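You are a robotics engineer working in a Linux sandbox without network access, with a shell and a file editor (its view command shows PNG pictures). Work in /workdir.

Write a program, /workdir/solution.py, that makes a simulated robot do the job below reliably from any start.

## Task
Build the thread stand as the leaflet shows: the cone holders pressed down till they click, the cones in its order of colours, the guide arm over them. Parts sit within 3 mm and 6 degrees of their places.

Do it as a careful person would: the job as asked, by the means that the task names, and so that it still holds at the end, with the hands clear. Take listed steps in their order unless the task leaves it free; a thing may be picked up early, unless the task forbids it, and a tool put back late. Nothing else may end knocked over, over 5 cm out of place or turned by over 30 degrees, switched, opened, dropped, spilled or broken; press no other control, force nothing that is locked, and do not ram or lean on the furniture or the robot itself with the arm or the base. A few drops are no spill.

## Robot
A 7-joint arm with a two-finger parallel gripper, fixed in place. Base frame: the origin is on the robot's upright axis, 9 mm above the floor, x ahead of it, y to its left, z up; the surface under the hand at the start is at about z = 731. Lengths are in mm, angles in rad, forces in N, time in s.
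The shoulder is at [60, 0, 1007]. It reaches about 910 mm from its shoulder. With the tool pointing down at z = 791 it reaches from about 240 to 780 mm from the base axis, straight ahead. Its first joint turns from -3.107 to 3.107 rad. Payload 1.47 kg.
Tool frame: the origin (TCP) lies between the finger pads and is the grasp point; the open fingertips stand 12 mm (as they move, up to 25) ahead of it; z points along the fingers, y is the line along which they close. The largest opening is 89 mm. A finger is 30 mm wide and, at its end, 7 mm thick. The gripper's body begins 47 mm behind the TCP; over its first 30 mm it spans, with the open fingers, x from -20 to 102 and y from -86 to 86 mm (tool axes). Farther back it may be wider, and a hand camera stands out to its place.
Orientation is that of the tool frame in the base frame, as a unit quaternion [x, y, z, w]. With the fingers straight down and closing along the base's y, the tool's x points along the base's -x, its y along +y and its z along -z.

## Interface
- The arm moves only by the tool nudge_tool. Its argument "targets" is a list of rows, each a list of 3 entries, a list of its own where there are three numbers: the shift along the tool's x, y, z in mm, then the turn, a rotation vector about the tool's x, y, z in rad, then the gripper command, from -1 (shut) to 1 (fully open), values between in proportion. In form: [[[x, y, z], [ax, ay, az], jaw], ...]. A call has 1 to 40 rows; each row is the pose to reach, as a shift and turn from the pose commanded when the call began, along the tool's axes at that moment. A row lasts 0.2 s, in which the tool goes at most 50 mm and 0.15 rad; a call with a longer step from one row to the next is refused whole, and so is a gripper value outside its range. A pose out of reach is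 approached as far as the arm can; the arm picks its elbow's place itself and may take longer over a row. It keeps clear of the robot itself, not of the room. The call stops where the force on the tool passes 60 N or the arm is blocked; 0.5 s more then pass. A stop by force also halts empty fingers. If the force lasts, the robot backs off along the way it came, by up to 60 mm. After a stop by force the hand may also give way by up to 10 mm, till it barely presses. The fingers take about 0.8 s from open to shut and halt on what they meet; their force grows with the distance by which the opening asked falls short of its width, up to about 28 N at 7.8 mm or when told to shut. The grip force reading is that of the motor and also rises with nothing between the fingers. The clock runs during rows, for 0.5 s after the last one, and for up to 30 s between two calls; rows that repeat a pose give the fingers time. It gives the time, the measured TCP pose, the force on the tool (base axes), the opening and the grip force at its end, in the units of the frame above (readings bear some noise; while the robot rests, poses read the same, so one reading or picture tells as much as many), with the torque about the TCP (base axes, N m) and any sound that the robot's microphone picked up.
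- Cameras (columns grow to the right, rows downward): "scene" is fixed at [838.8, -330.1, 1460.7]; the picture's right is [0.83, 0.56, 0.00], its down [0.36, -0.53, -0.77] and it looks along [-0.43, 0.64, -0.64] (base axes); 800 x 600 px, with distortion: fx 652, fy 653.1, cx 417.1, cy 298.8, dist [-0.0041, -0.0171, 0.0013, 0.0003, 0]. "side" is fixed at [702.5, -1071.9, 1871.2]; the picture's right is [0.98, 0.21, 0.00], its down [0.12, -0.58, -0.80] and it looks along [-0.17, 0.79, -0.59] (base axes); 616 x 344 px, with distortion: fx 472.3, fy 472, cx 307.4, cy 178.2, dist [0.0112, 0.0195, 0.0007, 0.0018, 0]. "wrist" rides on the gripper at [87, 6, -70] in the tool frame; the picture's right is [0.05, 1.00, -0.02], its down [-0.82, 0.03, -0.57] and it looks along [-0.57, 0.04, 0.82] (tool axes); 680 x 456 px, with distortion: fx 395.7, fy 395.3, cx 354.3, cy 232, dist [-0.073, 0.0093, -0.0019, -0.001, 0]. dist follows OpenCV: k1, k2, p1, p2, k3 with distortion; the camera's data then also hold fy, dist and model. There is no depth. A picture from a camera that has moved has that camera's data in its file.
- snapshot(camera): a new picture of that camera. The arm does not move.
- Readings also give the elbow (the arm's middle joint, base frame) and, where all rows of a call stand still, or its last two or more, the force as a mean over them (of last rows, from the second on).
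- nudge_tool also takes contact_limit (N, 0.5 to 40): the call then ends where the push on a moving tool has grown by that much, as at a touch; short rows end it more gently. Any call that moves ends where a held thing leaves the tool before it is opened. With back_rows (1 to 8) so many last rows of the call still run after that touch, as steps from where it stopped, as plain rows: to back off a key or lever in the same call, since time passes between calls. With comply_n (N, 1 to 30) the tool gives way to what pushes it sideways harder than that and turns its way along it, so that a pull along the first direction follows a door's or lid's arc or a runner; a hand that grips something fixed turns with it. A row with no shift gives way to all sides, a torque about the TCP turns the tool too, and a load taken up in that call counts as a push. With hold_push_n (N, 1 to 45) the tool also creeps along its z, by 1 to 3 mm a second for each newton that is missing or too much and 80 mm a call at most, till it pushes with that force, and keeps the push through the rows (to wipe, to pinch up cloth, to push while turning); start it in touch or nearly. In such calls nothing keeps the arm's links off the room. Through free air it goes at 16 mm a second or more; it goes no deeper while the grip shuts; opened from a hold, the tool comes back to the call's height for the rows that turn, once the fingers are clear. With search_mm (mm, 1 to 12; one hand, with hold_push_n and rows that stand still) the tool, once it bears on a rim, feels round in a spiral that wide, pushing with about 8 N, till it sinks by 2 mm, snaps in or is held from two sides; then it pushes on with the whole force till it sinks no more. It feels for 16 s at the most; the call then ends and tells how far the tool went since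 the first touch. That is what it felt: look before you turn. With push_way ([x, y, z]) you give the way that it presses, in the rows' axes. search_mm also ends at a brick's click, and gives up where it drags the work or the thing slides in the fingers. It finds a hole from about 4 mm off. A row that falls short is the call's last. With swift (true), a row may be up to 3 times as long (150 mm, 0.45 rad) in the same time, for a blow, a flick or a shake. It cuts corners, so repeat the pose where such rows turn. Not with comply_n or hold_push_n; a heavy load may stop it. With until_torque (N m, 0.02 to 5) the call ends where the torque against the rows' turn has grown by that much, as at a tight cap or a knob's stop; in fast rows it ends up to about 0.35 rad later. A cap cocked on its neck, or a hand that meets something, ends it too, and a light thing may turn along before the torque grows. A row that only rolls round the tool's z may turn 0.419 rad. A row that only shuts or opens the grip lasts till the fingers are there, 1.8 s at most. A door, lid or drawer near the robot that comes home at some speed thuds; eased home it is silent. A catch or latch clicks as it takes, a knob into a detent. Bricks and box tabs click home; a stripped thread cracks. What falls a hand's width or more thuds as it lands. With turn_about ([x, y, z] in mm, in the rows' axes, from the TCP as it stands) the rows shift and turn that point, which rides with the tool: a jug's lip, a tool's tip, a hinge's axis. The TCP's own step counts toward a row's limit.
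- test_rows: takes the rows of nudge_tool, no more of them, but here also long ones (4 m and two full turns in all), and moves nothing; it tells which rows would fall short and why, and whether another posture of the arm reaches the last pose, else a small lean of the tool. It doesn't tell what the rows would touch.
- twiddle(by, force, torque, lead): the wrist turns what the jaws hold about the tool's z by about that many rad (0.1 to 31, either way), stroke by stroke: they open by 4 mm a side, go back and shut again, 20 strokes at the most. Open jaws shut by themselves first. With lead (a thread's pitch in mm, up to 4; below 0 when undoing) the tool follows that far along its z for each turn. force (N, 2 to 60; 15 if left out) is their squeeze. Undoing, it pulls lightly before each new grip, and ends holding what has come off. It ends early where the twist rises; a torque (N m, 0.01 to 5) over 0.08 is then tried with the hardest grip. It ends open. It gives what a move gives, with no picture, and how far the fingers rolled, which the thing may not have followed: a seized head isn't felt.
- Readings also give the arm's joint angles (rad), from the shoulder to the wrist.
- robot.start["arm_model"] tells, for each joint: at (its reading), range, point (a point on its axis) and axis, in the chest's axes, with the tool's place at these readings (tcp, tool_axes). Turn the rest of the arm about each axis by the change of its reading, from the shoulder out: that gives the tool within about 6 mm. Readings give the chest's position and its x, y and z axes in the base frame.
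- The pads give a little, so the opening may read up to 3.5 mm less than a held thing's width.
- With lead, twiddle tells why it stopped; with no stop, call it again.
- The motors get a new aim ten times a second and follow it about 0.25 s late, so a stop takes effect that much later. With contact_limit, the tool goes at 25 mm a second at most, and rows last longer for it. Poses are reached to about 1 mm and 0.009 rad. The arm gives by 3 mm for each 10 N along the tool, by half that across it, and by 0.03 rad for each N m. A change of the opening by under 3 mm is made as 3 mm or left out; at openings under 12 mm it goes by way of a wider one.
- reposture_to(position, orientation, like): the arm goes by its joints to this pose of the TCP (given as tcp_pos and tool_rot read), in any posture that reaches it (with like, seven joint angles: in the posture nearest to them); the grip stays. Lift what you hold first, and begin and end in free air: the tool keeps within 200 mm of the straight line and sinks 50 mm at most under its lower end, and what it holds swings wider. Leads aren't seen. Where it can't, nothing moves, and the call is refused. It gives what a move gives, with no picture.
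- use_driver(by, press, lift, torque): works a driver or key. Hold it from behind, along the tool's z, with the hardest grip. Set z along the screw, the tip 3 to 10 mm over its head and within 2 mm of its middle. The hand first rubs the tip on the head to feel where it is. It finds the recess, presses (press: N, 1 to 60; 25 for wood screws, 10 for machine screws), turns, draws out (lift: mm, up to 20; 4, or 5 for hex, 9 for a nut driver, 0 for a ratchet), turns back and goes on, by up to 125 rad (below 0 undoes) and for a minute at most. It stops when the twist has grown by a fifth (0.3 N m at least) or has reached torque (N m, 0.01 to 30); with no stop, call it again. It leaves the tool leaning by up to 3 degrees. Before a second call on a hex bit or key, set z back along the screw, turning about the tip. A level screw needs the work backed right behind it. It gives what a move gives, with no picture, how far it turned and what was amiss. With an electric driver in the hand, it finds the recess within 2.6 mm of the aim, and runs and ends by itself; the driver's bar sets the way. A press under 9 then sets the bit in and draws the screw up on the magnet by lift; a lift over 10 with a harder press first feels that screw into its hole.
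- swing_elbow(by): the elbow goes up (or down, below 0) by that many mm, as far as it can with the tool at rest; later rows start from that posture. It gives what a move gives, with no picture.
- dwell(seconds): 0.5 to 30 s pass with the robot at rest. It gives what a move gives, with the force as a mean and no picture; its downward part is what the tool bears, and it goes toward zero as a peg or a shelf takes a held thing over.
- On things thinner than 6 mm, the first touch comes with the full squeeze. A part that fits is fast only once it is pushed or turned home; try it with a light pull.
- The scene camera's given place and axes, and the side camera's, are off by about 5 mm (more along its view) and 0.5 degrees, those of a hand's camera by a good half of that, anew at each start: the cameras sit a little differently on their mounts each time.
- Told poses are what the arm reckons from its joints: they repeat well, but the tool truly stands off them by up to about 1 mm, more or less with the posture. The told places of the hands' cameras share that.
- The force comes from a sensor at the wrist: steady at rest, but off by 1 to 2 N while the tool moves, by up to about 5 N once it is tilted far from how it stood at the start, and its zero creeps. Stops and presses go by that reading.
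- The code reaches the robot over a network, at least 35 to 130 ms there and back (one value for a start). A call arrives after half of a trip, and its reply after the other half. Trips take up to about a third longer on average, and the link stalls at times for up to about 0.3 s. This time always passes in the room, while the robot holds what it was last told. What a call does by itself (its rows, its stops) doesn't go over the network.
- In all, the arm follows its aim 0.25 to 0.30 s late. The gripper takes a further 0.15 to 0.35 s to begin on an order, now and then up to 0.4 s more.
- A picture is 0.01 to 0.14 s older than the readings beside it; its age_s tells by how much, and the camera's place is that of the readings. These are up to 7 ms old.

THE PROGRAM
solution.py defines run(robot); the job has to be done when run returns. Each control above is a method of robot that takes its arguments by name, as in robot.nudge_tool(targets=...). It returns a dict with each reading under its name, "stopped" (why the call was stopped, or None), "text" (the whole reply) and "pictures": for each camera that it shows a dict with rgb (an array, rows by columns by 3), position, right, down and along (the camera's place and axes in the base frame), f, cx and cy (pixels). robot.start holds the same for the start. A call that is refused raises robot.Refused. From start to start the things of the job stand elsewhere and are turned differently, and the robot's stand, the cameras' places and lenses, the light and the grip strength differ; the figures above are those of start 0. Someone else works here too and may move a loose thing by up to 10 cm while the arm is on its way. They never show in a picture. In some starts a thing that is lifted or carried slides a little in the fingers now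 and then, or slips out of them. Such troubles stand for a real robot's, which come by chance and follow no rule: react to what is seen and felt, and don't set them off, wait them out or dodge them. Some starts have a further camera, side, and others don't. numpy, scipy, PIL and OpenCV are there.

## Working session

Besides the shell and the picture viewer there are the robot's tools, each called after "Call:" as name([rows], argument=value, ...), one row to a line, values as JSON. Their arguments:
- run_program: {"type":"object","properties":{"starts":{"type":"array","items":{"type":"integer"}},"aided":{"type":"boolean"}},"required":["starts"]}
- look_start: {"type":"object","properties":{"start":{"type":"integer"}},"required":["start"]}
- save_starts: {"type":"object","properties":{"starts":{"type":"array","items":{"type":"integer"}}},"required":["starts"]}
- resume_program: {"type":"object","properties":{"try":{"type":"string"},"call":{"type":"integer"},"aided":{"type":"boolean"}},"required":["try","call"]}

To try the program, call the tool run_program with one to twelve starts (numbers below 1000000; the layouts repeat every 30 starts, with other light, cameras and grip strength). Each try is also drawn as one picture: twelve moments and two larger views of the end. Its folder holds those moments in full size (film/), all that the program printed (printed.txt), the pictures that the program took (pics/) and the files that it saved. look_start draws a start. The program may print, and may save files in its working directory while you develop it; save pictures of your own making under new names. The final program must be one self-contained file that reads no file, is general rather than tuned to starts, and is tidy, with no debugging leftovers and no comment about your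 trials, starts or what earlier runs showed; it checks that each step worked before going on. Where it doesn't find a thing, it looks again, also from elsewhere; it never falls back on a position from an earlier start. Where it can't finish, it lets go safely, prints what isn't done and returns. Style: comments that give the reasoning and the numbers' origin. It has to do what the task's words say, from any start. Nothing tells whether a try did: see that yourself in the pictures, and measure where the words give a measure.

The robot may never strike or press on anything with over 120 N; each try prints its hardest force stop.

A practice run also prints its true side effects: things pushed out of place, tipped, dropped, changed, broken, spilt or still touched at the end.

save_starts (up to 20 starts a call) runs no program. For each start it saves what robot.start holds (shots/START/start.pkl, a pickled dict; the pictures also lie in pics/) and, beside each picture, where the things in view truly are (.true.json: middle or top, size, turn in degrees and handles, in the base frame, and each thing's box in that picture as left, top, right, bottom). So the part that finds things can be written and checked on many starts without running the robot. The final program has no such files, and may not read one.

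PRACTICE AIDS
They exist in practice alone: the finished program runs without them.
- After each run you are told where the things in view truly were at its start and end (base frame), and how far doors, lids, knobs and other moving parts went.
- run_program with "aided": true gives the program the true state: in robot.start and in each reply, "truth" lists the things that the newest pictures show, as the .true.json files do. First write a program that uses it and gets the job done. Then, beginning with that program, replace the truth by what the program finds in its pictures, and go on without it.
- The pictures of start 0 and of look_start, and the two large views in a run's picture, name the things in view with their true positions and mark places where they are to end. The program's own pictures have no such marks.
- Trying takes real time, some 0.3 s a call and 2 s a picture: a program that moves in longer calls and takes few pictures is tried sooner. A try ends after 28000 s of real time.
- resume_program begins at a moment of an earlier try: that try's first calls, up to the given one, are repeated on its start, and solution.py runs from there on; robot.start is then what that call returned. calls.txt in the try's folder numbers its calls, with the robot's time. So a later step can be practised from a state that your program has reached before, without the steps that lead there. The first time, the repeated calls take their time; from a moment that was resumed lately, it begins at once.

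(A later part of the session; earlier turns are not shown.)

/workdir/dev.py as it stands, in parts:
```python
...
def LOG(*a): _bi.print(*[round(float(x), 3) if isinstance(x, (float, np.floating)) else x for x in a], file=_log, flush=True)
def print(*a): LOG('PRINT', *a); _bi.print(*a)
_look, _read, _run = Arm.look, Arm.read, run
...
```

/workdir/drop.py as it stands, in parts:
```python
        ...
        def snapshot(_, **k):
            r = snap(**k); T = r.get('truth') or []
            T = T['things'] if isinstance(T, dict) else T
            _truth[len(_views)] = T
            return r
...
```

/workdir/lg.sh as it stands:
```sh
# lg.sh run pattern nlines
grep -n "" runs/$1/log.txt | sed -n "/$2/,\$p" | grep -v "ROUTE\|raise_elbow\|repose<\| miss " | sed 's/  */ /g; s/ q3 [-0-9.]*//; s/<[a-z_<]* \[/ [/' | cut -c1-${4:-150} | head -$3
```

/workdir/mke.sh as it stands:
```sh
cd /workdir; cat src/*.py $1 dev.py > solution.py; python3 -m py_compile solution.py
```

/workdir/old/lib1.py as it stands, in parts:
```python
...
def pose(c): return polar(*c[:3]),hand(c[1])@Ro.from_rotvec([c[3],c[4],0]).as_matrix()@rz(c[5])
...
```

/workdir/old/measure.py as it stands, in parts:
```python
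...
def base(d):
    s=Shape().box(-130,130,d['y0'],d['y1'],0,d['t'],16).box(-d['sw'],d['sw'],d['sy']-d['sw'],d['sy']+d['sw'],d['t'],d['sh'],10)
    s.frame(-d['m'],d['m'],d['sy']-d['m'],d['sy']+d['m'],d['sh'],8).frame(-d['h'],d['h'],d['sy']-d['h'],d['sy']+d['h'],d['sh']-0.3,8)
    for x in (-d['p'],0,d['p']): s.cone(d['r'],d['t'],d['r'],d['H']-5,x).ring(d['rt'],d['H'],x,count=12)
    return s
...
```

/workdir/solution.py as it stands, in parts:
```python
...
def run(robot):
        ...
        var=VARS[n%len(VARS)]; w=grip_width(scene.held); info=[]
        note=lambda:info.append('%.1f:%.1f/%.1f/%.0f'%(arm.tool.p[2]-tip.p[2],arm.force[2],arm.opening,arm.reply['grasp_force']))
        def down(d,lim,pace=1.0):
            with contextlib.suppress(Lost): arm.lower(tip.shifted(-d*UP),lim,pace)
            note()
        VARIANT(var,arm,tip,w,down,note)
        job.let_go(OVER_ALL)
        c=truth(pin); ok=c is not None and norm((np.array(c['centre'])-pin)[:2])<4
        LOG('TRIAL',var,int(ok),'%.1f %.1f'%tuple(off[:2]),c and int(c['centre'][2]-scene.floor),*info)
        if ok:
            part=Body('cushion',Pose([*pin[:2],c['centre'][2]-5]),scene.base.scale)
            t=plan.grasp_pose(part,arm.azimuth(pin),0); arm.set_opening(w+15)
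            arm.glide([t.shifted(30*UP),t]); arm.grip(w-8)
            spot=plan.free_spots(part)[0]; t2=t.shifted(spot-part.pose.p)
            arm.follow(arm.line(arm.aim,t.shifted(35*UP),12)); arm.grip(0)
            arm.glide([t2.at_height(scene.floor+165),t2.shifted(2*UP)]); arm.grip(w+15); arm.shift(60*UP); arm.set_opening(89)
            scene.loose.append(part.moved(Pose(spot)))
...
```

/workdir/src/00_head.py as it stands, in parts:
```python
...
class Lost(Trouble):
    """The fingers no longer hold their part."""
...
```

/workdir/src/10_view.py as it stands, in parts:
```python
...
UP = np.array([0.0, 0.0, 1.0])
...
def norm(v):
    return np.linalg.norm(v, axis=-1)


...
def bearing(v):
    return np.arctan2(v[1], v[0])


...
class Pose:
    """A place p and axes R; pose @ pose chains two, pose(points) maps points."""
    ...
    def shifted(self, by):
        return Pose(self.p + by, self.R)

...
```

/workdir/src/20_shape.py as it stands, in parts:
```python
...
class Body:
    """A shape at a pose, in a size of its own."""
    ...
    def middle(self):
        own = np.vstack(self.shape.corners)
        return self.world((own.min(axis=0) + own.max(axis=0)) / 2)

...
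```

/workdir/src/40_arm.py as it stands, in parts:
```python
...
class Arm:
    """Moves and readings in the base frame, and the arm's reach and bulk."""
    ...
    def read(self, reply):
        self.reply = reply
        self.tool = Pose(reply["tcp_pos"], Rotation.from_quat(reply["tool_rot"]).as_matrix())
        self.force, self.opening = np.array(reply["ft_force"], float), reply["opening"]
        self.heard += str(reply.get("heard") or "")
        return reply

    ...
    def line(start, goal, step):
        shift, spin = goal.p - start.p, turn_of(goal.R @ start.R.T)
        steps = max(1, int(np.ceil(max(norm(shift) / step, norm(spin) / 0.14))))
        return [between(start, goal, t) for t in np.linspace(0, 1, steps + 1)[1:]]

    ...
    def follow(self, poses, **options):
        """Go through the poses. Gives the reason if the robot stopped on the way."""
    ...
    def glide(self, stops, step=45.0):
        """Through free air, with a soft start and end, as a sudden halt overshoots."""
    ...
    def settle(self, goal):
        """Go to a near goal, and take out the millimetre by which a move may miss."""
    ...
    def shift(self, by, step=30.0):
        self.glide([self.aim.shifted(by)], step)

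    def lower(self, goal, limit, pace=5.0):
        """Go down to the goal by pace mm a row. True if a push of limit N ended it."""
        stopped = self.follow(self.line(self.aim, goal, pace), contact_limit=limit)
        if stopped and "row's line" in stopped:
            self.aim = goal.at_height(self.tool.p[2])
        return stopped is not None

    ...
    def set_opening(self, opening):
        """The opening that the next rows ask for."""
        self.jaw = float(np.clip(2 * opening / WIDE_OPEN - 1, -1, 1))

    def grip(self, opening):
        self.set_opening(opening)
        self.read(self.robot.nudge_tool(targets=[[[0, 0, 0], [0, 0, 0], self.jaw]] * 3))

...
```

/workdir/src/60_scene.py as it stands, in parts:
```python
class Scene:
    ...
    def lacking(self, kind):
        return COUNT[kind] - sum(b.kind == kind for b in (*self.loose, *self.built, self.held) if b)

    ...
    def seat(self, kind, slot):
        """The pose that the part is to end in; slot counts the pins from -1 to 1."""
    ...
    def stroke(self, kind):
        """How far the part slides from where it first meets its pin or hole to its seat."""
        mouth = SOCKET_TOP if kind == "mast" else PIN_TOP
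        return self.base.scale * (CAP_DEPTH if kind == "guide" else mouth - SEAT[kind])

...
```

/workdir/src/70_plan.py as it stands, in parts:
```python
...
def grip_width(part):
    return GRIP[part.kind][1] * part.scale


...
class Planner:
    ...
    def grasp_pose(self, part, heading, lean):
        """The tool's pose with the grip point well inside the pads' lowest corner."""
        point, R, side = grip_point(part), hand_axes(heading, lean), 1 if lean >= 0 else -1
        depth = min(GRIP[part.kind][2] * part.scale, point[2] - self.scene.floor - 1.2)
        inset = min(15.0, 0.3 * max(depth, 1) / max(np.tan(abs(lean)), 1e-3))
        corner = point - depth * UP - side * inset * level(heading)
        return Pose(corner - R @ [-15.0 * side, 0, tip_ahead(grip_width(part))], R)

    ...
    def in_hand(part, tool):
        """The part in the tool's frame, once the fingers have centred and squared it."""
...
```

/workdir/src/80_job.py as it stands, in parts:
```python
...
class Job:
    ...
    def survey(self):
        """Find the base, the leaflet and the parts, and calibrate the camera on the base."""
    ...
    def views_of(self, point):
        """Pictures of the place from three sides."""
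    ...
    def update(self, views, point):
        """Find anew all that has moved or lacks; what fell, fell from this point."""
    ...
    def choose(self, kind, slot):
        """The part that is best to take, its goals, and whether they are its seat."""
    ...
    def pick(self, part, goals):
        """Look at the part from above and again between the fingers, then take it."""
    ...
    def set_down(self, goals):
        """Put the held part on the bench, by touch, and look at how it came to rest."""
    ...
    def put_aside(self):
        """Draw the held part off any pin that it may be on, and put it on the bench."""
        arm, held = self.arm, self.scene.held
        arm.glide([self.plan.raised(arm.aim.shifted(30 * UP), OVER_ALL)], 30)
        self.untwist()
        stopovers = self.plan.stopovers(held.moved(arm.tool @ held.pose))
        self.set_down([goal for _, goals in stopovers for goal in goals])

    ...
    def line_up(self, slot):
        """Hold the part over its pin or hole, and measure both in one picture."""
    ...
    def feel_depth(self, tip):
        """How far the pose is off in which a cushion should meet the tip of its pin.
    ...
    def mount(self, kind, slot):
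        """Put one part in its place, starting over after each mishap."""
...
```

Call:
run_program(starts=[130,129,19], aided=true)

```text
start 130: the simulator could not run this start; take another

start 129: the program ran to its end; ended at 210 s after 96 calls; force stops 0; side effects: none; picture: runs/026_start129/film.png
truly, at the start (base frame, mm): spool dish middle [589.0, 172.0, 749.0], turned 135.0 degrees; spool cushion middle [663.0, 211.0, 749.0], turned 157.0 degrees; gold topstitch cone middle [312.0, -418.0, 796.0], turned 30.0 degrees; spool dish middle [720.0, 280.0, 749.0], turned -131.0 degrees; spool cushion middle [427.0, -97.0, 749.0], turned -28.0 degrees; rust topstitch cone middle [583.0, -377.0, 796.0], turned 58.0 degrees; spool dish middle [486.0, -21.0, 749.0], turned -149.0 degrees; spool cushion middle [871.0, 192.0, 749.0], turned 78.0 degrees; navy topstitch cone middle [396.0, -204.0, 796.0], turned 55.0 degrees; square mast middle [447.0, -426.0, 872.0], turned 165.0 degrees; thread guide arm middle [679.0, 16.0, 759.0], turned -16.0 degrees; cone holder middle [218.0, -375.0, 764.0], turned -146.0 degrees; cone holder middle [545.0, -562.0, 764.0], turned -103.0 degrees; cone holder middle [327.0, -286.0, 764.0], turned -123.0 degrees; mast rest middle [447.0, -426.0, 761.0], turned -97.0 degrees
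truly, at the end (base frame, mm): spool dish middle [589.0, 172.0, 749.0], turned 135.0 degrees; spool cushion middle [513.0, -208.0, 816.0], turned 16.0 degrees; gold topstitch cone middle [312.0, -418.0, 796.0], turned 30.0 degrees; spool dish middle [720.0, 280.0, 749.0], turned -131.0 degrees; spool cushion middle [461.0, -196.0, 758.0], turned -1.0 degrees; rust topstitch cone middle [583.0, -377.0, 796.0], turned 58.0 degrees; spool dish middle [486.0, -21.0, 749.0], turned -149.0 degrees; spool cushion middle [871.0, 192.0, 749.0], turned 78.0 degrees; navy topstitch cone middle [396.0, -204.0, 796.0], turned 55.0 degrees; square mast middle [447.0, -426.0, 872.0], turned 165.0 degrees; thread guide arm middle [679.0, 16.0, 759.0], turned -16.0 degrees; cone holder middle [513.0, -208.0, 790.0], turned 163.0 degrees; cone holder middle [545.0, -562.0, 764.0], turned -103.0 degrees; cone holder middle [327.0, -286.0, 764.0], turned -123.0 degrees; thread stand base middle [531.0, -220.0, 789.0], turned -122.0 degrees; thread stand leaflet middle [820.0, -388.0, 876.0], turned -126.0 degrees
CRASH AttributeError("'NoneType' object has no attribute 'shifted'")

start 19: the program ran to its end; ended at 496 s after 226 calls; force stops 0; side effects: none; picture: runs/026_start19/film.png
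truly, at the start (base frame, mm): spool dish middle [744.0, 176.0, 743.0], turned 154.0 degrees; spool cushion middle [528.0, 449.0, 743.0], turned -158.0 degrees; gold topstitch cone middle [555.0, -350.0, 793.0], turned 67.0 degrees; spool dish middle [554.0, 293.0, 743.0], turned 5.0 degrees; spool cushion middle [442.0, 238.0, 743.0], turned 120.0 degrees; rust topstitch cone middle [782.0, -155.0, 793.0], turned 117.0 degrees; spool dish middle [453.0, 516.0, 743.0], turned -168.0 degrees; spool cushion middle [439.0, 121.0, 743.0], turned 28.0 degrees; navy topstitch cone middle [718.0, -9.0, 793.0], turned -152.0 degrees; square mast middle [654.0, -174.0, 875.0], turned -153.0 degrees; thread guide arm middle [709.0, 479.0, 753.0], turned -161.0 degrees; cone holder middle [746.0, -406.0, 759.0], turned -61.0 degrees; cone holder middle [433.0, -88.0, 759.0], turned -43.0 degrees; cone holder middle [776.0, -268.0, 759.0], turned -81.0 degrees; thread stand base middle [602.0, 69.0, 786.0], turned -93.0 degrees
truly, at the end (base frame, mm): spool dish middle [744.0, 176.0, 743.0], turned 154.0 degrees; spool cushion middle [528.0, 449.0, 743.0], turned -158.0 degrees; gold topstitch cone middle [555.0, -350.0, 793.0], turned 67.0 degrees; spool dish middle [554.0, 293.0, 743.0], turned 5.0 degrees; spool cushion middle [528.0, 75.0, 754.0], turned 14.0 degrees; rust topstitch cone middle [782.0, -155.0, 793.0], turned 117.0 degrees; spool dish middle [453.0, 516.0, 743.0], turned -168.0 degrees; spool cushion middle [619.0, 28.0, 757.0], turned 130.0 degrees; navy topstitch cone middle [718.0, -9.0, 793.0], turned -152.0 degrees; square mast middle [654.0, -174.0, 875.0], turned -153.0 degrees; thread guide arm middle [709.0, 479.0, 753.0], turned -161.0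 degrees; cone holder middle [746.0, -406.0, 759.0], turned -61.0 degrees; cone holder middle [579.0, 70.0, 778.0], turned -117.0 degrees; cone holder middle [776.0, -268.0, 759.0], turned -81.0 degrees; thread stand base middle [602.0, 69.0, 786.0], turned -93.0 degrees
CRASH AttributeError("'NoneType' object has no attribute 'shifted'")
```

```bash
cd /workdir && grep -h "OOPS\|CRASH" runs/026_*/log.txt | sort | uniq -c; grep -h TRIAL runs/026_*/log.txt | sort -s -k2,2 | cut -c7-125
```

```text
      2 CRASH Traceback (most recent call last):
      3 OOPS it slipped out of the fingers
      1 OOPS the picture doesn't show the cushion as it was thought to lie
A 0 1.1 1.4 13 -0.0:-0.1/24.8/25 -4.6:0.3/44.4/0 -10.2:0.1/44.4/0
A 1 -0.3 -0.3 75 0.2:0.4/36.8/19 -5.6:0.3/46.7/0 -10.3:0.4/46.7/0
A 1 1.5 0.3 75 0.5:0.5/35.6/18 -5.0:0.4/47.1/0 -9.7:0.5/47.1/0
A 0 -0.3 0.0 95 -0.0:0.0/35.2/19 -5.0:0.2/46.7/0 -9.3:0.2/46.7/0
A 1 1.7 1.5 75 -0.2:0.6/28.7/24 -4.9:-0.1/47.3/0 -10.8:0.0/47.3/0
A 0 -1.5 1.0 15 1.8:2.5/29.6/25 -3.1:3.2/46.7/1 -7.0:4.9/47.3/1
B 0 -1.0 -1.2 13 0.2:0.4/24.8/26 -9.1:0.0/44.4/0 -12.5:0.0/44.4/0
B 1 -0.5 1.1 75 -1.7:0.8/36.1/19 -9.3:0.1/47.1/0 -12.4:0.2/47.1/0
B 1 1.8 1.0 75 -1.9:1.0/36.3/18 -9.7:0.4/46.7/0 -12.7:0.4/46.7/0
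B 1 0.5 -0.2 75 -1.1:0.3/29.3/26 -9.3:0.0/47.3/0 -12.3:0.1/47.3/0
C 1 -1.2 0.9 75 -2.2:0.8/36.3/19 -2.2:0.6/43.2/7 -2.2:0.4/43.2/0 -2.2:0.5/47.1/0 -11.7:0.5/47.1/0
C 1 -1.6 1.5 75 -2.2:0.9/36.3/19 -0.7:-1.4/40.7/3 -1.8:0.0/43.7/0 -1.9:0.1/46.5/0 -12.3:0.2/46.5/0
C 0 2.0 -0.6 18 -0.4:0.7/34.7/20 -0.4:0.1/42.1/7 -0.4:0.1/41.6/0 -0.4:0.0/45.5/0 -0.5:0.2/48.3/0 -12.0:0.3/48.3/0
C 1 -0.4 -0.4 74 -0.9:0.1/29.6/24 -0.8:0.1/35.7/7 -0.7:0.3/35.7/7 -0.7:0.1/41.5/3 -0.7:0.0/42.9/0 -0.8:0.1/47.3/0 -0.8:
D 1 0.4 1.5 75 -1.8:1.7/36.1/18 -12.6:0.2/47.1/0
D 1 1.5 -1.6 74 -0.0:0.3/29.3/28 -12.1:0.5/47.6/1
```

```bash
cd /workdir && cat > e7.py <<'E'
def run(robot):
    Z=[0,0,0]
    J=lambda w:max(-1,2*w/89-1)
    arm=Arm.__new__(Arm); arm.robot=robot; arm.heard=''; _read(arm,robot.start)
    def where():
        r=robot.snapshot(camera='wrist'); T=r['truth']; T=T['things'] if isinstance(T,dict) else T
        c=min([t for t in T if 'cushion' in t['name']],key=lambda t:norm(np.array(t['centre'])-arm.tool.p))
        return c
    def st(tag):
        c=where(); return '%s>%.1f/%.0f z%.0f t%d'%(tag,arm.opening,arm.reply['grasp_force'],c['centre'][2]-arm.tool.p[2],c.get('tilt') or 0)
    def go(rows): _read(arm,robot.nudge_tool(targets=[[[0,0,z],Z,J(w)] for z,w in rows]))
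    z0=arm.tool.p[2]; W=where()['size'][0]; LOG('W',W)
    def home(): go([(0,70)]*2); go([(arm.tool.p[2]-z0,70)]*2)
    for d in (7,10,13,16):
        go([(0,W-d)]*3); o=[st(W-d)]; go([(-4,W-d),(-8,W-d)]); o+=[st('up')]
        for i in range(4): go([(0,W-d)]*8); o+=[st('')]
        LOG('LIGHT',*o); home()
    for wait in (1,4):
        go([(0,0)]*3); go([(-4,0),(-8,0)]+[(-8,0)]*15); o=[st(0)]
        for w in np.arange(W-10,arm.opening-8,-3.1)[::-1]:
            go([(0,w)]*wait); o+=[st('%.0f'%w)]
        for i in range(2): go([(0,w)]*8); o+=[st('')]
        LOG('RAMP',*o); home()
E
sh mke.sh e7.py; for r in 025_start130 026_start129 026_start19; do t=$(sed -n '/SIGHT cushion/,$p' runs/$r/log.txt | grep -m1 "lower<pick" | awk '{print $1}'); grep " $t s" runs/$r/calls.txt; done
```

```text
82 211.7 s nudge_tool
43 108.8 s nudge_tool
44 108.8 s snapshot
52 138.5 s nudge_tool
```

Call:
resume_program(try="025_start130", call=82, aided=true)

```text
start 130: the program ran to its end; ended at 322 s after 99 calls; force stops 0; side effects: the hand isn't clear of ts pad2; picture: runs/027_start130/film.png
truly, at the start (base frame, mm): spool dish middle [432.0, 614.0, 736.0], turned -154.0 degrees; spool cushion middle [283.0, 361.0, 735.0], turned -16.0 degrees; gold topstitch cone middle [174.0, 427.0, 786.0], turned 74.0 degrees; spool dish middle [16.0, 694.0, 736.0], turned 41.0 degrees; spool cushion middle [556.0, 522.0, 735.0], turned -21.0 degrees; rust topstitch cone middle [680.0, 125.0, 786.0], turned -160.0 degrees; spool dish middle [138.0, 539.0, 736.0], turned 169.0 degrees; spool cushion middle [-49.0, 613.0, 735.0], turned -121.0 degrees; navy topstitch cone middle [440.0, 203.0, 786.0], turned 72.0 degrees; square mast middle [699.0, 447.0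, 867.0], turned 121.0 degrees; thread guide arm middle [161.0, 755.0, 746.0], turned 23.0 degrees; cone holder middle [525.0, 95.0, 752.0], turned 173.0 degrees; cone holder middle [532.0, 225.0, 752.0], turned 162.0 degrees; cone holder middle [367.0, 318.0, 752.0], turned 168.0 degrees; thread stand base middle [392.0, 462.0, 779.0], turned -34.0 degrees
truly, at the end (base frame, mm): spool dish middle [455.0, 392.0, 750.0], turned 110.0 degrees; spool cushion middle [283.0, 361.0, 735.0], turned -16.0 degrees; gold topstitch cone middle [174.0, 427.0, 786.0], turned 74.0 degrees; spool dish middle [379.0, 444.0, 750.0], turned -115.0 degrees; spool cushion middle [556.0, 522.0, 735.0], turned -21.0 degrees; rust topstitch cone middle [680.0, 125.0, 786.0], turned -160.0 degrees; spool dish middle [302.0, 497.0, 750.0], turned 53.0 degrees; spool cushion middle [-49.0, 614.0, 735.0], turned -125.0 degrees; navy topstitch cone middle [440.0, 203.0, 786.0], turned 72.0 degrees; square mast middle [699.0, 447.0, 867.0], turned 121.0 degrees; thread guide arm middle [161.0, 755.0, 746.0], turned 23.0 degrees; cone holder middle [525.0, 95.0, 752.0], turned 173.0 degrees; cone holder middle [532.0, 225.0, 752.0], turned 162.0 degrees; cone holder middle [367.0, 318.0, 752.0], turned 168.0 degrees
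```

Call:
resume_program(try="026_start129", call=43, aided=true)

```text
start 129: the program ran to its end; ended at 217 s after 107 calls; force stops 0; side effects: the hand isn't clear of ts pad1; picture: runs/028_start129/film.png
truly, at the start (base frame, mm): spool dish middle [589.0, 172.0, 749.0], turned 135.0 degrees; spool cushion middle [663.0, 211.0, 749.0], turned 157.0 degrees; gold topstitch cone middle [312.0, -418.0, 796.0], turned 30.0 degrees; spool dish middle [720.0, 280.0, 749.0], turned -131.0 degrees; spool cushion middle [427.0, -97.0, 749.0], turned -28.0 degrees; rust topstitch cone middle [583.0, -377.0, 796.0], turned 58.0 degrees; spool dish middle [486.0, -21.0, 749.0], turned -149.0 degrees; spool cushion middle [871.0, 192.0, 749.0], turned 78.0 degrees; navy topstitch cone middle [396.0, -204.0, 796.0], turned 55.0 degrees; square mast middle [447.0, -426.0, 872.0], turned 165.0 degrees; thread guide arm middle [679.0, 16.0, 759.0], turned -16.0 degrees; cone holder middle [218.0, -375.0, 764.0], turned -146.0 degrees; cone holder middle [545.0, -562.0, 764.0], turned -103.0 degrees; cone holder middle [327.0, -286.0, 764.0], turned -123.0 degrees; mast rest middle [447.0, -426.0, 761.0], turned -97.0 degrees
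truly, at the end (base frame, mm): spool dish middle [589.0, 172.0, 749.0], turned 135.0 degrees; spool cushion middle [663.0, 211.0, 749.0], turned 157.0 degrees; gold topstitch cone middle [312.0, -418.0, 796.0], turned 30.0 degrees; spool dish middle [720.0, 280.0, 749.0], turned -131.0 degrees; spool cushion middle [427.0, -97.0, 749.0], turned -30.0 degrees; rust topstitch cone middle [583.0, -377.0, 796.0], turned 58.0 degrees; spool dish middle [486.0, -21.0, 749.0], turned -149.0 degrees; spool cushion middle [871.0, 192.0, 749.0], turned 78.0 degrees; navy topstitch cone middle [396.0, -204.0, 796.0], turned 55.0 degrees; square mast middle [447.0, -426.0, 872.0], turned 165.0 degrees; thread guide arm middle [679.0, 16.0, 759.0], turned -16.0 degrees; cone holder middle [513.0, -208.0, 790.0], turned 163.0 degrees; cone holder middle [545.0, -562.0, 764.0], turned -103.0 degrees; cone holder middle [327.0, -286.0, 764.0], turned -123.0 degrees; thread stand base middle [531.0, -220.0, 789.0], turned -122.0 degrees; mast rest middle [447.0, -426.0, 761.0], turned -97.0 degrees
```

```bash
cd /workdir && grep -h "^W\|LIGHT\|RAMP\|CRASH" runs/027_*/log.txt runs/028_*/log.txt
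```

```text
W 53.0
LIGHT 46.0>47.1/3 z-22 t0 up>47.1/3 z-22 t0 >47.1/3 z-22 t0 >47.1/3 z-22 t0 >47.1/3 z-22 t0 >47.1/2 z-22 t0
LIGHT 43.0>45.3/4 z-22 t0 up>45.3/4 z-22 t0 >45.3/4 z-22 t0 >45.3/4 z-22 t0 >45.3/4 z-22 t0 >45.3/4 z-22 t0
LIGHT 40.0>42.8/6 z-22 t0 up>42.8/6 z-22 t0 >42.8/6 z-22 t0 >42.8/6 z-22 t0 >42.8/6 z-22 t0 >42.8/6 z-22 t0
LIGHT 37.0>40.7/8 z-22 t0 up>40.7/8 z-21 t0 >40.7/8 z-21 t0 >40.7/8 z-21 t0 >40.7/9 z-21 t0 >40.7/8 z-21 t0
RAMP 0>35.2/20 z-23 t0 27>35.2/20 z-23 t0 31>37.3/14 z-23 t0 34>38.4/11 z-22 t0 37>40.5/9 z-22 t0 40>39.6/0 z-30 t0 43>42.8/0 z-30 t0 >42.8/0 z-30 t0 >42.8/0 z-30 t0
RAMP 0>34.7/20 z-22 t0 27>34.7/20 z-22 t0 31>37.3/14 z-22 t0 34>39.1/11 z-22 t0 37>40.7/8 z-22 t0 40>42.8/6 z-21 t0 43>43.2/0 z-29 t0 >43.7/0 z-29 t0 >43.2/0 z-29 t0
W 50.0
LIGHT 43.0>43.5/1 z-20 t0 up>43.5/2 z-22 t0 >43.5/1 z-22 t0 >43.2/2 z-22 t0 >43.2/1 z-22 t0 >43.5/1 z-22 t0
LIGHT 40.0>40.0/1 z-21 t0 up>40.0/2 z-22 t0 >40.8/2 z-22 t0 >40.5/2 z-23 t0 >40.5/2 z-24 t0 >40.5/2 z-25 t0
LIGHT 37.0>37.2/2 z-21 t0 up>37.2/2 z-22 t0 >37.2/2 z-22 t0 >37.2/3 z-22 t0 >37.2/2 z-22 t0 >37.2/2 z-22 t0
LIGHT 34.0>34.3/3 z-21 t0 up>34.3/2 z-21 t0 >34.3/2 z-21 t0 >34.3/3 z-21 t0 >34.3/2 z-21 t0 >34.3/2 z-21 t0
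RAMP 0>24.8/25 z-22 t0 18>24.8/26 z-22 t0 21>26.0/17 z-22 t0 24>27.2/11 z-22 t0 28>28.1/0 z-30 t0 31>30.8/0 z-30 t0 34>34.0/0 z-30 t0 37>37.2/0 z-30 t0 40>40.0/0 z-29 t0 >40.0/0 z-29 t0 >40.0/0 z-29 t0
RAMP 0>24.8/26 z-22 t0 18>24.8/26 z-22 t0 21>26.0/16 z-22 t0 24>27.5/10 z-22 t0 28>27.2/0 z-29 t0 31>30.4/0 z-30 t0 34>33.7/0 z-29 t0 37>36.4/0 z-29 t0 40>39.6/0 z-29 t0 >39.6/0 z-29 t0 >39.6/0 z-29 t0
```

```bash
cd /workdir && cat > t19.py <<'E'
import glob,re
for f in sorted(glob.glob('runs/01[0-8]_*/log.txt')):
    L=open(f).read().split('\n'); step=''; out=[]
    for i,l in enumerate(L):
        if l.startswith('====='): step=l
        if l.startswith('GRIP') and 'cushion' in step:
            w=l.split()[1:4]; nxt=[x for x in L[i+1:i+12] if x.startswith('HELD') or x.startswith('PRINT')]
            if not nxt: continue
            m=re.findall(r'\[(.*?)\]',nxt[0]); 
            out.append('%.0f>%s/%s:%s'%(float(w[0]),w[1],w[2],m[1].split()[2] if len(m)>1 else 'LOST'))
    if out: print(f[5:-8],*out[:5])
E
python3 t19.py
```

```text
Traceback (most recent call last):
  File "/workdir/t19.py", line 10, in <module>
    out.append('%.0f>%s/%s:%s'%(float(w[0]),w[1],w[2],m[1].split()[2] if len(m)>1 else 'LOST'))
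                                                 ~^^^
IndexError: list index out of range
```

```bash
cd /workdir && sed -i 's/w=l.split()\[1:4\]/w=(l.split()+["?"])[1:4]/' t19.py && python3 t19.py | cut -c1-130
```

```text
010_start0 49>42.8/?:-0.59 49>43.5/?:0.6 49>43.2/?:-0.64
011_start1 50>45.2/?:1.09 50>45.2/?:1.36 50>44.9/?:-0.05
011_start20 49>41.6/?:LOST 49>40.7/?:LOST 49>39.1/?:LOST 49>47.6/?:LOST 49>41.2/?:LOST
014_start10 53>37.6/?:LOST 53>38.4/?:4.13 53>38.1/?:2.09 53>38.1/?:1.84
014_start20 49>36.3/?:0.13 49>37.3/?:0.07 49>37.5/?:0.09
014_start23 51>43.2/?:2.51 51>43.2/?:2.16 51>43.2/?:0.6
014_start9 50>30.0/?:LOST 50>26.5/?:0.36 50>26.0/?:-0.36 50>28.3/?:LOST 50>45.6/?:-1.54
017_start11 53>32.3/?:0.48 53>34.0/?:2.02 53>34.0/?:1.4
017_start18 48>28.3/?:0.89 48>30.4/?:0.05 48>28.3/?:1.01
017_start25 50>24.1/?:1.32 50>36.0/?:1.78 50>24.1/?:-0.78
017_start50 49>30.4/?:1.62 49>29.9/?:0.83 49>29.9/?:0.23
018_start12 48>25.7/19.7:-0.42 48>25.7/20.1:0.78 48>25.7/19.2:0.92 49>25.7/20.4:1.84
018_start19 52>28.4/26.8:-1.62 52>29.6/24.1:1.15 52>29.6/25.8:0.51
018_start21 53>38.1/18.5:-0.15 53>39.7/16.2:0.63 52>38.1/20.5:0.71
018_start24 49>32.6/26.2:1.39 49>32.6/22.3:-0.07 49>33.7/22.4:0.86
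018_start29 51>33.9/24.1:2.73 51>35.5/23.1:2.24 52>35.2/23.1:2.71
018_start36 52>39.5/16.4:1.65 52>38.0/19.5:1.34 52>39.2/17.5:2.06
018_start41 52>29.6/17.5:1.19 52>28.5/18.4:1.1 52>28.1/18.5:LOST 52>28.1/19.0:0.43
018_start5 49>30.4/21.6:1.04 49>30.4/23.7:0.68 49>30.4/25.9:1.55
```

```bash
cd /workdir && sh lg.sh 011_start20 "===== cushion" 16 170 | grep -v VIEW; echo; sh lg.sh 014_start9 "===== cushion" 16 170 | grep -v VIEW;  echo; sh lg.sh 014_start10 "===== cushion" 16 170 | grep -v VIEW; grep -n "cushion" runs/011_start20/solution.py | sed -n 1,30p | grep -i "grip\|squeeze"
```

```text
139:===== cushion -1
141: 137.8 glide [216.9 524.8 910.4] F [-0.3 0.3 0.3] op 88.8 0.1 
143:SIGHT cushion [217.83 523.9 751.3 ] [ 1.05 -0.71 0. ] yaw 0.0 tilt 0.0 sup 0.875 col 0.997
144:GRASP cushion [547.25 1.28 775.57 0. 0. 0. ] 0.0
146: 140.1 glide [217.9 524.4 800.1] F [-0.4 0.1 0.3] op 66.7 0.1 
147: 141.7 lower [218.6 523.7 775.3] F [-0.5 0. 0.6] op 66.7 0.1 
149:SIGHT cushion [218.41 524.05 751.3 ] [0.58 0.15 0. ] yaw 0.0 tilt 0.0 sup 0.848 col 0.997
150: 143.8 grip [218.2 524. 775.7] F [-0.2 0.3 2.1] op 41.6 1.8 
151:GRIP 48.771 41.6
153: 144.9 glide [217.7 524.2 803.8] F [-0.3 0.3 0. ] op 41.2 1.0 stopped in row 3: the held thing left the tool; the 
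154:PRINT cushion: it slipped out of the fingers
155: 146.6 grip [217.6 524.1 803.7] F [-0.3 0.1 0.2] op 60.5 0.1 
156: 148.8 glide [217.7 524. 911.2] F [-0.1 0.3 0.3] op 60.5 0.1 
158: 151.5 glide [ 292.8 462.3 1081.2] F [-0.5 0.4 -0.3] op 88.8 0.2 

149:===== cushion -1
151: 145.5 glide [666.4 210.4 903.9] F [-0.4 0. -0.2] op 88.4 0.0 
153:SIGHT cushion [665.63 210.2 744.39] [-0.42 -0.26 0. ] yaw 0.0 tilt 0.0 sup 0.891 col 0.999
154:GRASP cushion [641.03 0.33 768.49 0. 0. 0. ] 0.0
156: 147.8 glide [666.1 210.3 793.1] F [-0.4 0. -0.1] op 68.5 0.0 
157: 149.6 lower [665.9 209.5 768.5] F [-0.3 0. -0.1] op 68.5 0.0 
159:SIGHT cushion [664.25 209.72 744.39] [-1.37 -0.47 0. ] yaw 0.0 tilt 0.0 sup 0.858 col 1.0
160: 152.3 grip [665.9 209.7 768.1] F [-0.3 -0.1 0.1] op 44.1 2.1 stopped in row 3: the held thing left the tool; the 
161: 153.8 grip [666. 210. 769.2] F [0.1 0.2 1.9] op 34.0 2.4 
162: 155.9 grip [665.7 210.2 769.3] F [-0.5 0.1 1.9] op 30.0 9.7 
163:GRIP 50.264 30.0
165: 160.7 glide [593.7 -79.2 881.8] F [-0.4 0.3 0. ] op 37.2 0.1 stopped in row 21: the held thing left the tool; the
166:PRINT cushion: it slipped out of the fingers
167: 162.5 grip [593.7 -79.2 881.7] F [-0.3 0.2 0. ] op 61.9 0.0 

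153:===== cushion -1
155: 140.5 glide [-51.2 610.3 892.3] F [-0.2 0. 0.1] op 88.8 0.1 
157:SIGHT cushion [-49.6 611.56 732.51] [0.7 0.69 0. ] yaw 0.0 tilt 0.0 sup 0.834 col 0.992
158:GRASP cushion [621.39 1.75 756.31 0. 0. -0. ] 0.0
160: 142.7 glide [-49.7 611.3 782.1] F [-0.1 0.1 0. ] op 70.7 0.0 
161: 144.5 lower [-49.5 611.2 755.7] F [ 0. -0.1 -0.1] op 70.7 0.0 
163:SIGHT cushion [-49.39 613.01 732.51] [0.21 1.45 0. ] yaw 0.0 tilt 0.0 sup 0.43 col 0.965
164: 146.5 grip [-49.7 611.8 757.3] F [-0.2 0.4 2.6] op 43.2 2.8 
165: 148.1 grip [-49.7 612.2 758. ] F [-0.2 0.1 3.3] op 37.6 6.5 
166:GRIP 52.567 37.6
168: 153.9 glide [301.1 495.4 873.6] F [-0.2 0. 0. ] op 34.7 0.0 stopped in row 27: the held thing left the tool; the
169:PRINT cushion: it slipped out of the fingers
170: 155.8 grip [301.1 495.4 873.6] F [-0.2 0. 0. ] op 64.0 0.1 
171: 157.6 glide [300.8 495.1 914. ] F [-0.4 -0.2 -0.1] op 64.0 0.0 
1127:            body.shape = squashed(SHAPES["cushion"], view.opening / grip_width(body))
1189:GRIP = {"dish": (5.2, 57.4, 4.0), "cushion": (4.8, 49.8, 3.3), "holder": (25.0, 34.6, 9.0),
1526:        arm.grip(width - 8 if part.kind == "cushion" else 0)
```

```bash
cd /workdir && cat > e6.py <<'E'
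def run(robot):
    job=Job(robot); job.survey(); arm,scene,plan=job.arm,job.scene,job.plan
    job.mount('holder',0)
    rng=np.random.default_rng(int(job.middle[0]*100)%1000)
    def truth(near):
        r=robot.snapshot(camera='wrist'); T=r['truth']; T=T['things'] if isinstance(T,dict) else T
        return min([t for t in T if 'cushion' in t['name']],key=lambda t:norm(np.array(t['centre'])-near),default=None)
    n=0
    for _ in range(2*NTRIAL):
      if n>=NTRIAL: break
      try:
        if not scene.held:
            if scene.lacking('cushion'): job.update(job.views_of(scene.base.pose.p),arm.tool.p)
            part,goals,direct=job.choose('cushion',0); job.pick(part,goals)
            if not direct: job.set_down(goals); continue
        tool,drop=job.line_up(0); tip=tool.shifted(scene.stroke('cushion')*UP); pin=scene.seat('cushion',0).p
        tip=tip.shifted(job.feel_depth(tip))
        off=rng.uniform(-OFF,OFF,3)*[1,1,0]; tip=tip.shifted(tip.R@off); arm.settle(tip.shifted(4*UP))
        var=VARS[n%len(VARS)]; n+=1; w=grip_width(scene.held); info=[]
        note=lambda:info.append('%.1f:%.0f/%.0f'%(arm.tool.p[2]-tip.p[2],arm.opening,arm.reply['grasp_force']))
        def down(d,lim,pace=1.0):
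            with contextlib.suppress(Lost): arm.lower(tip.shifted(-d*UP),lim,pace)
            note()
        VARIANT(var,arm,tip,w,down,note)
        arm.grip(w+15); scene.held=None
        c=truth(pin+50*UP); ok=c is not None and norm((np.array(c['centre'])-pin)[:2])<4 and c['centre'][2]<scene.floor+85
        LOG('TRIAL',var,int(ok),'%.1f %.1f'%tuple(off[:2]),c and int(c['centre'][2]-scene.floor),c and c.get('tilt') or 0,*info)
        if c is not None and c['centre'][2]>scene.floor+60:
            part=Body('cushion',Pose([*pin[:2],scene.floor+67.9*scene.base.scale+1]),scene.base.scale)
            t=plan.grasp_pose(part,bearing(tip.R[:,0]),0); t=t.shifted((c['centre'][2]-5-part.pose.p[2])*UP*(not ok)-2*UP)
            arm.glide([t]); arm.grip(w-9); scene.held=plan.in_hand(part,arm.tool)
            with contextlib.suppress(Lost): arm.follow(arm.line(arm.aim,t.shifted(30*UP),15))
            arm.grip(0)
            if arm.opening<10: raise Lost('relift')
        else: arm.shift(40*UP); arm.set_opening(89)
      except Trouble as e:
        LOG('OOPS',e)
        if scene.held and arm.reply['grasp_force']>5 and arm.opening>10:
            with contextlib.suppress(Trouble): job.put_aside()
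        scene.held=None; arm.grip(89); arm.shift(60*UP)
E
cat > e6v.py <<'E'
def VARIANT(var,arm,tip,w,down,note):
    if var=='A':
        down(0,4); arm.set_opening(w-5); down(5,12); down(10,12)
    if var=='B':
        down(8,2.5,0.7)
        with contextlib.suppress(Lost): arm.grip(w-5)
        note(); down(12,12)
    if var=='C':
        down(8,2.5,0.7)
        rows=[[[0,0,0],[0,0,0],2*o/89-1] for o in np.arange(w-3,arm.opening-7,-3.1)[::-1] for _ in range(2)]
        arm.read(arm.robot.nudge_tool(targets=rows)); arm.set_opening(w-3); note()
        down(12,12)
    if var=='D':
        down(8,2.5,0.7); arm.grip(w+8); note()
NTRIAL=48; VARS='ABCD'; OFF=1.5
E
cat e6.py e6v.py > e8.py; sh mke.sh e8.py
```

```text
(no output)
```

Call:
run_program(starts=[10,9,19,20], aided=true)

```text
start 10: the program ran to its end; ended at 3570 s after 1524 calls; force stops 0; side effects: the hand isn't clear of ts pad1; picture: runs/029_start10/film.png
truly, at the start (base frame, mm): spool dish middle [432.0, 614.0, 736.0], turned -154.0 degrees; spool cushion middle [283.0, 361.0, 735.0], turned -16.0 degrees; gold topstitch cone middle [174.0, 427.0, 786.0], turned 74.0 degrees; spool dish middle [16.0, 694.0, 736.0], turned 41.0 degrees; spool cushion middle [556.0, 522.0, 735.0], turned -21.0 degrees; rust topstitch cone middle [680.0, 125.0, 786.0], turned -160.0 degrees; spool dish middle [138.0, 539.0, 736.0], turned 169.0 degrees; spool cushion middle [-49.0, 613.0, 735.0], turned -121.0 degrees; navy topstitch cone middle [440.0, 203.0, 786.0], turned 72.0 degrees; square mast middle [699.0, 447.0, 867.0], turned 121.0 degrees; thread guide arm middle [161.0, 755.0, 746.0], turned 23.0 degrees; cone holder middle [525.0, 95.0, 752.0], turned 173.0 degrees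; cone holder middle [532.0, 225.0, 752.0], turned 162.0 degrees; cone holder middle [367.0, 318.0, 752.0], turned 168.0 degrees; thread stand base middle [392.0, 462.0, 779.0], turned -34.0 degrees
truly, at the end (base frame, mm): spool dish middle [432.0, 614.0, 736.0], turned -154.0 degrees; spool cushion middle [397.0, 468.0, 799.0], turned -61.0 degrees; gold topstitch cone middle [174.0, 427.0, 786.0], turned 74.0 degrees; spool dish middle [16.0, 694.0, 736.0], turned 41.0 degrees; spool cushion middle [371.0, 430.0, 796.0], turned -139.0 degrees; rust topstitch cone middle [680.0, 125.0, 786.0], turned -160.0 degrees; spool dish middle [138.0, 539.0, 736.0], turned 169.0 degrees; spool cushion middle [442.0, 418.0, 750.0], turned -167.0 degrees; navy topstitch cone middle [440.0, 203.0, 786.0], turned 72.0 degrees; square mast middle [699.0, 447.0, 867.0], turned 121.0 degrees; thread guide arm middle [161.0, 755.0, 746.0], turned 23.0 degrees; cone holder middle [371.0, 431.0, 769.0], turned 123.0 degrees; cone holder middle [498.0, 308.0, 752.0], turned 139.0 degrees; cone holder middle [367.0, 318.0, 752.0], turned 168.0 degrees; thread stand base middle [384.0, 449.0, 779.0], turned -35.0 degrees; mast rest middle [680.0, 462.0, 749.0], turned -67.0 degrees
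cone holder: it slipped out of the fingers

start 9: the program ran to its end; ended at 2566 s after 1042 calls; force stops 0; side effects: none; picture: runs/029_start9/film.png
truly, at the start (base frame, mm): spool dish middle [589.0, 172.0, 749.0], turned 135.0 degrees; spool cushion middle [663.0, 211.0, 749.0], turned 157.0 degrees; gold topstitch cone middle [312.0, -418.0, 796.0], turned 30.0 degrees; spool dish middle [720.0, 279.0, 749.0], turned -131.0 degrees; spool cushion middle [427.0, -97.0, 749.0], turned -29.0 degrees; rust topstitch cone middle [583.0, -378.0, 796.0], turned 58.0 degrees; spool dish middle [486.0, -21.0, 749.0], turned -149.0 degrees; spool cushion middle [871.0, 192.0, 749.0], turned 78.0 degrees; navy topstitch cone middle [396.0, -205.0, 796.0], turned 55.0 degrees; square mast middle [447.0, -426.0, 872.0], turned 165.0 degrees; thread guide arm middle [679.0, 15.0, 759.0], turned -16.0 degrees; cone holder middle [218.0, -376.0, 764.0], turned -146.0 degrees; cone holder middle [544.0, -563.0, 764.0], turned -103.0 degrees; cone holder middle [327.0, -286.0, 764.0], turned -123.0 degrees; thread stand base middle [529.0, -219.0, 789.0], turned -122.0 degrees
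truly, at the end (base frame, mm): spool dish middle [589.0, 172.0, 749.0], turned 135.0 degrees; spool cushion middle [505.0, -204.0, 807.0], turned 159.0 degrees; gold topstitch cone middle [312.0, -418.0, 796.0], turned 30.0 degrees; spool dish middle [720.0, 279.0, 749.0], turned -131.0 degrees; spool cushion middle [506.0, -205.0, 817.0], turned -92.0 degrees; rust topstitch cone middle [583.0, -378.0, 796.0], turned 58.0 degrees; spool dish middle [486.0, -21.0, 749.0], turned -149.0 degrees; spool cushion middle [506.0, -204.0, 826.0], turned -56.0 degrees; navy topstitch cone middle [396.0, -205.0, 796.0], turned 55.0 degrees; square mast middle [447.0, -426.0, 872.0], turned 165.0 degrees; thread guide arm middle [679.0, 15.0, 759.0], turned -16.0 degrees; cone holder middle [218.0, -376.0, 764.0], turned -146.0 degrees; cone holder middle [544.0, -563.0, 764.0], turned -103.0 degrees; cone holder middle [505.0, -205.0, 782.0], turned 165.0 degrees; thread stand base middle [523.0, -217.0, 789.0], turned -124.0 degrees
solution.py:518: RuntimeWarning: divide by zero encountered in divide
  narrow.solids = [planes / [1, share, 1, 1] for planes in shape.solids]
solution.py:518: RuntimeWarning: invalid value encountered in divide
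  narrow.solids = [planes / [1, share, 1, 1] for planes in shape.solids]
solution.py:248: RuntimeWarning: invalid value encountered in matmul
  gap = planes[:, 3] + grow - points @ planes[:, :3].T
solution.py:250: RuntimeWarning: invalid value encountered in divide
  when = gap / np.where(np.abs(rate) < 1e-9, 1e-9, rate)

start 19: the program ran to its end; ended at 2809 s after 1081 calls; force stops 0; side effects: none; picture: runs/029_start19/film.png
truly, at the start (base frame, mm): spool dish middle [744.0, 176.0, 743.0], turned 154.0 degrees; spool cushion middle [528.0, 449.0, 743.0], turned -158.0 degrees; gold topstitch cone middle [555.0, -350.0, 793.0], turned 67.0 degrees; spool dish middle [554.0, 293.0, 743.0], turned 5.0 degrees; spool cushion middle [442.0, 238.0, 743.0], turned 120.0 degrees; rust topstitch cone middle [782.0, -155.0, 793.0], turned 117.0 degrees; spool dish middle [453.0, 516.0, 743.0], turned -168.0 degrees; spool cushion middle [439.0, 121.0, 743.0], turned 28.0 degrees; navy topstitch cone middle [718.0, -9.0, 793.0], turned -152.0 degrees; square mast middle [654.0, -174.0, 875.0], turned -153.0 degrees; thread guide arm middle [709.0, 479.0, 753.0], turned -161.0 degrees; cone holder middle [746.0, -406.0, 759.0], turned -61.0 degrees; cone holder middle [433.0, -88.0, 759.0], turned -43.0 degrees; cone holder middle [776.0, -268.0, 759.0], turned -81.0 degrees; thread stand base middle [602.0, 69.0, 786.0], turned -93.0 degrees
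truly, at the end (base frame, mm): spool dish middle [744.0, 176.0, 743.0], turned 154.0 degrees; spool cushion middle [569.0, 134.0, 779.0], turned -90.0 degrees; gold topstitch cone middle [555.0, -350.0, 793.0], turned 67.0 degrees; spool dish middle [554.0, 293.0, 743.0], turned 5.0 degrees; spool cushion middle [565.0, 72.0, 805.0], turned 48.0 degrees; rust topstitch cone middle [782.0, -155.0, 793.0], turned 117.0 degrees; spool dish middle [453.0, 516.0, 743.0], turned -168.0 degrees; spool cushion middle [573.0, 73.0, 835.0], turned -95.0 degrees; navy topstitch cone middle [718.0, -9.0, 793.0], turned -152.0 degrees; square mast middle [654.0, -174.0, 875.0], turned -153.0 degrees; thread guide arm middle [709.0, 479.0, 753.0], turned -161.0 degrees; cone holder middle [746.0, -406.0, 759.0], turned -61.0 degrees; cone holder middle [564.0, 72.0, 778.0], turned -110.0 degrees; cone holder middle [776.0, -268.0, 759.0], turned -81.0 degrees; thread stand base middle [586.0, 70.0, 786.0], turned -95.0 degrees
cone holder: the picture doesn't show the cone holder as it was thought to lie

start 20: the program ran to its end; ended at 3702 s after 1517 calls; force stops 0; side effects: the hand isn't clear of ts pad0; picture: runs/029_start20/film.png
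truly, at the start (base frame, mm): spool dish middle [315.0, 315.0, 755.0], turned 149.0 degrees; spool cushion middle [70.0, 669.0, 754.0], turned 19.0 degrees; gold topstitch cone middle [413.0, 283.0, 801.0], turned 15.0 degrees; spool dish middle [299.0, 586.0, 755.0], turned 46.0 degrees; spool cushion middle [462.0, 525.0, 754.0], turned 179.0 degrees; rust topstitch cone middle [891.0, 180.0, 801.0], turned -98.0 degrees; spool dish middle [243.0, 437.0, 755.0], turned -95.0 degrees; spool cushion middle [218.0, 523.0, 754.0], turned -133.0 degrees; navy topstitch cone middle [539.0, 81.0, 801.0], turned 30.0 degrees; square mast middle [632.0, 243.0, 875.0], turned 125.0 degrees; thread guide arm middle [182.0, 706.0, 764.0], turned 133.0 degrees; cone holder middle [778.0, 227.0, 770.0], turned 3.0 degrees; cone holder middle [596.0, 23.0, 770.0], turned -65.0 degrees; cone holder middle [510.0, 190.0, 770.0], turned 140.0 degrees; thread stand base middle [468.0, 376.0, 794.0], turned -26.0 degrees; mast rest middle [632.0, 243.0, 767.0], turned -55.0 degrees
truly, at the end (base frame, mm): spool dish middle [315.0, 315.0, 755.0], turned 149.0 degrees; spool cushion middle [451.0, 359.0, 826.0], turned 171.0 degrees; gold topstitch cone middle [413.0, 283.0, 801.0], turned 15.0 degrees; spool dish middle [299.0, 586.0, 755.0], turned 46.0 degrees; spool cushion middle [485.0, 300.0, 768.0], turned 133.0 degrees; rust topstitch cone middle [891.0, 180.0, 801.0], turned -98.0 degrees; spool dish middle [243.0, 437.0, 755.0], turned -95.0 degrees; spool cushion middle [451.0, 359.0, 817.0], turned 123.0 degrees; navy topstitch cone middle [539.0, 81.0, 801.0], turned 30.0 degrees; square mast middle [632.0, 243.0, 875.0], turned 125.0 degrees; thread guide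 arm middle [182.0, 706.0, 764.0], turned 133.0 degrees; cone holder middle [778.0, 227.0, 770.0], turned 3.0 degrees; cone holder middle [452.0, 358.0, 792.0], turned -111.0 degrees; cone holder middle [510.0, 190.0, 770.0], turned 140.0 degrees; thread stand base middle [466.0, 373.0, 794.0], turned -43.0 degrees; mast rest middle [632.0, 243.0, 767.0], turned -55.0 degrees
```

```bash
cd /workdir && cat > t20.sh <<'E'
grep -h "OOPS\|Error" runs/$1_*/log.txt | sort | uniq -c | cut -c1-120
for d in runs/$1_*; do echo $d $(grep -h TRIAL $d/log.txt | awk '{n[$2]++; k[$2]+=$3} END{for(v in n) printf "%s %d/%d\n",v,k[v],n[v]}' | sort); done
grep "TRIAL . 0" runs/$1_*/log.txt | sed 's/.*start//; s/.log.txt:TRIAL//' | sort -s -k2,2 | cut -c1-110
E
sh t20.sh 029
```

```text
      1 OOPS it can't be lined up with the stand
     87 OOPS it lies where the hand can't take it
      3 OOPS it slipped out of the fingers
     83 OOPS no picture shows it
     19 OOPS relift
     71 OOPS the fingers met something on their way down
     71 OOPS the picture doesn't show the cushion as it was thought to lie
runs/029_start10 A 6/6 B 5/5 C 4/5 D 5/5
runs/029_start19 A 3/4 B 3/3 C 3/3 D 3/3
runs/029_start20 A 5/5 B 5/5 C 4/5 D 5/5
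runs/029_start9 A 4/4 B 3/4 C 3/3 D 2/3
19 A 0 1.3 1.2 95 90 -0.2:28/27 -5.3:47/0 -10.2:47/0
9 B 0 1.0 -0.2 None 0 0.2:0/23 0.1:45/0 -12.7:45/0
10 C 0 -0.2 0.9 95 90 0.1:30/25 0.0:50/0 -12.4:50/0
20 C 0 0.5 -0.6 88 90 -0.6:23/27 -0.6:46/0 -12.1:46/0
9 D 0 0.4 -0.7 None 0 0.2:25/27 0.2:58/0
```

```bash
cd /workdir && for s in 10 20 9; do grep -h "TRIAL\|^FEEL" runs/029_start$s/log.txt | awk '/FEEL/{f=$2;next} {printf "%s%s(%s,%s) f%.1f %s | ",$2,$3,$4,$5,f,$8} END{print ""}'; done
```

```text
A1(-0.4,0.7) f0.0 0.1:30/23 | B1(-0.3,0.0) f-0.5 -1.5:30/24 | C0(-0.2,0.9) f-1.4 0.1:30/25 | D1(-0.4,-0.2) f-0.1 0.1:30/24 | A1(-0.9,-0.5) f-0.8 0.2:31/22 | B1(-0.5,-1.0) f-1.0 -1.4:30/24 | C1(0.2,-1.2) f-0.5 0.1:30/25 | D1(-0.9,-1.1) f-0.7 -0.2:30/24 | A1(-1.0,-1.1) f-0.9 0.0:29/24 | B1(-1.0,0.6) f-0.6 -0.0:30/23 | C1(0.1,-1.1) f-0.7 -1.2:31/24 | D1(1.2,0.2) f-0.6 -1.5:30/25 | A1(0.1,-0.3) f-0.6 0.4:29/28 | B1(-0.4,-0.1) f-0.7 -1.2:29/25 | C1(0.3,0.0) f0.6 -1.3:29/25 | D1(0.2,1.0) f-1.0 0.1:29/26 | A1(0.7,0.1) f-0.5 0.0:29/25 | B1(-1.3,-1.0) f0.1 -1.4:29/25 | C1(-0.0,-0.5) f-0.4 -1.4:30/23 | D1(-0.3,-0.4) f-1.0 -1.9:29/25 | A1(-0.7,0.2) f0.8 -0.3:30/24 | 
A1(-0.7,0.4) f0.1 0.4:24/27 | B1(0.6,-1.5) f-1.4 0.2:24/27 | C0(0.5,-0.6) f-0.6 -0.6:23/27 | D1(0.6,1.0) f-1.2 0.2:24/28 | A1(0.6,0.7) f0.1 0.1:23/27 | B1(0.8,-0.1) f-0.7 -0.5:23/25 | C1(1.2,0.7) f-0.9 -0.1:23/27 | D1(1.2,-0.1) f-0.8 -0.8:23/27 | A1(-0.8,0.7) f-1.1 0.2:23/27 | B1(1.2,-1.1) f-0.7 -1.0:23/27 | C1(0.1,-0.6) f0.2 0.1:23/27 | D1(0.0,-0.8) f10.6 -0.2:25/24 | A1(0.2,1.2) f1.0 -0.4:24/26 | B1(0.1,0.5) f-1.0 0.4:24/25 | C1(0.3,1.4) f-1.3 -0.2:23/28 | D1(-1.5,-0.1) f11.5 0.0:25/24 | A1(-1.4,-0.9) f0.1 -0.1:23/28 | B1(0.9,-0.8) f-0.7 -0.0:23/27 | C1(-0.4,1.4) f-0.3 0.0:23/26 | D1(1.0,1.0) f-0.9 3.3:24/25 | 
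A1(-0.7,0.6) f0.1 -0.8:24/27 | B1(-1.0,0.1) f0.4 0.1:25/26 | C1(-1.1,1.0) f0.6 -0.6:25/27 | D0(0.4,-0.7) f0.6 0.2:25/27 | A1(0.1,-0.5) f0.4 -0.1:24/26 | B1(1.3,1.3) f0.9 -0.4:24/27 | C1(0.7,-1.5) f0.7 -0.0:24/28 | D1(-0.8,1.4) f0.8 -0.8:24/26 | A1(0.8,-0.5) f-0.3 -0.1:25/26 | B0(1.0,-0.2) f2.1 0.2:0/23 | C1(-0.7,-0.2) f0.0 0.1:24/26 | D1(0.3,-1.4) f0.5 0.1:24/26 | A1(-1.3,0.0) f-0.3 0.2:25/27 | B1(-1.0,1.1) f-0.5 -0.9:25/26 | 
```

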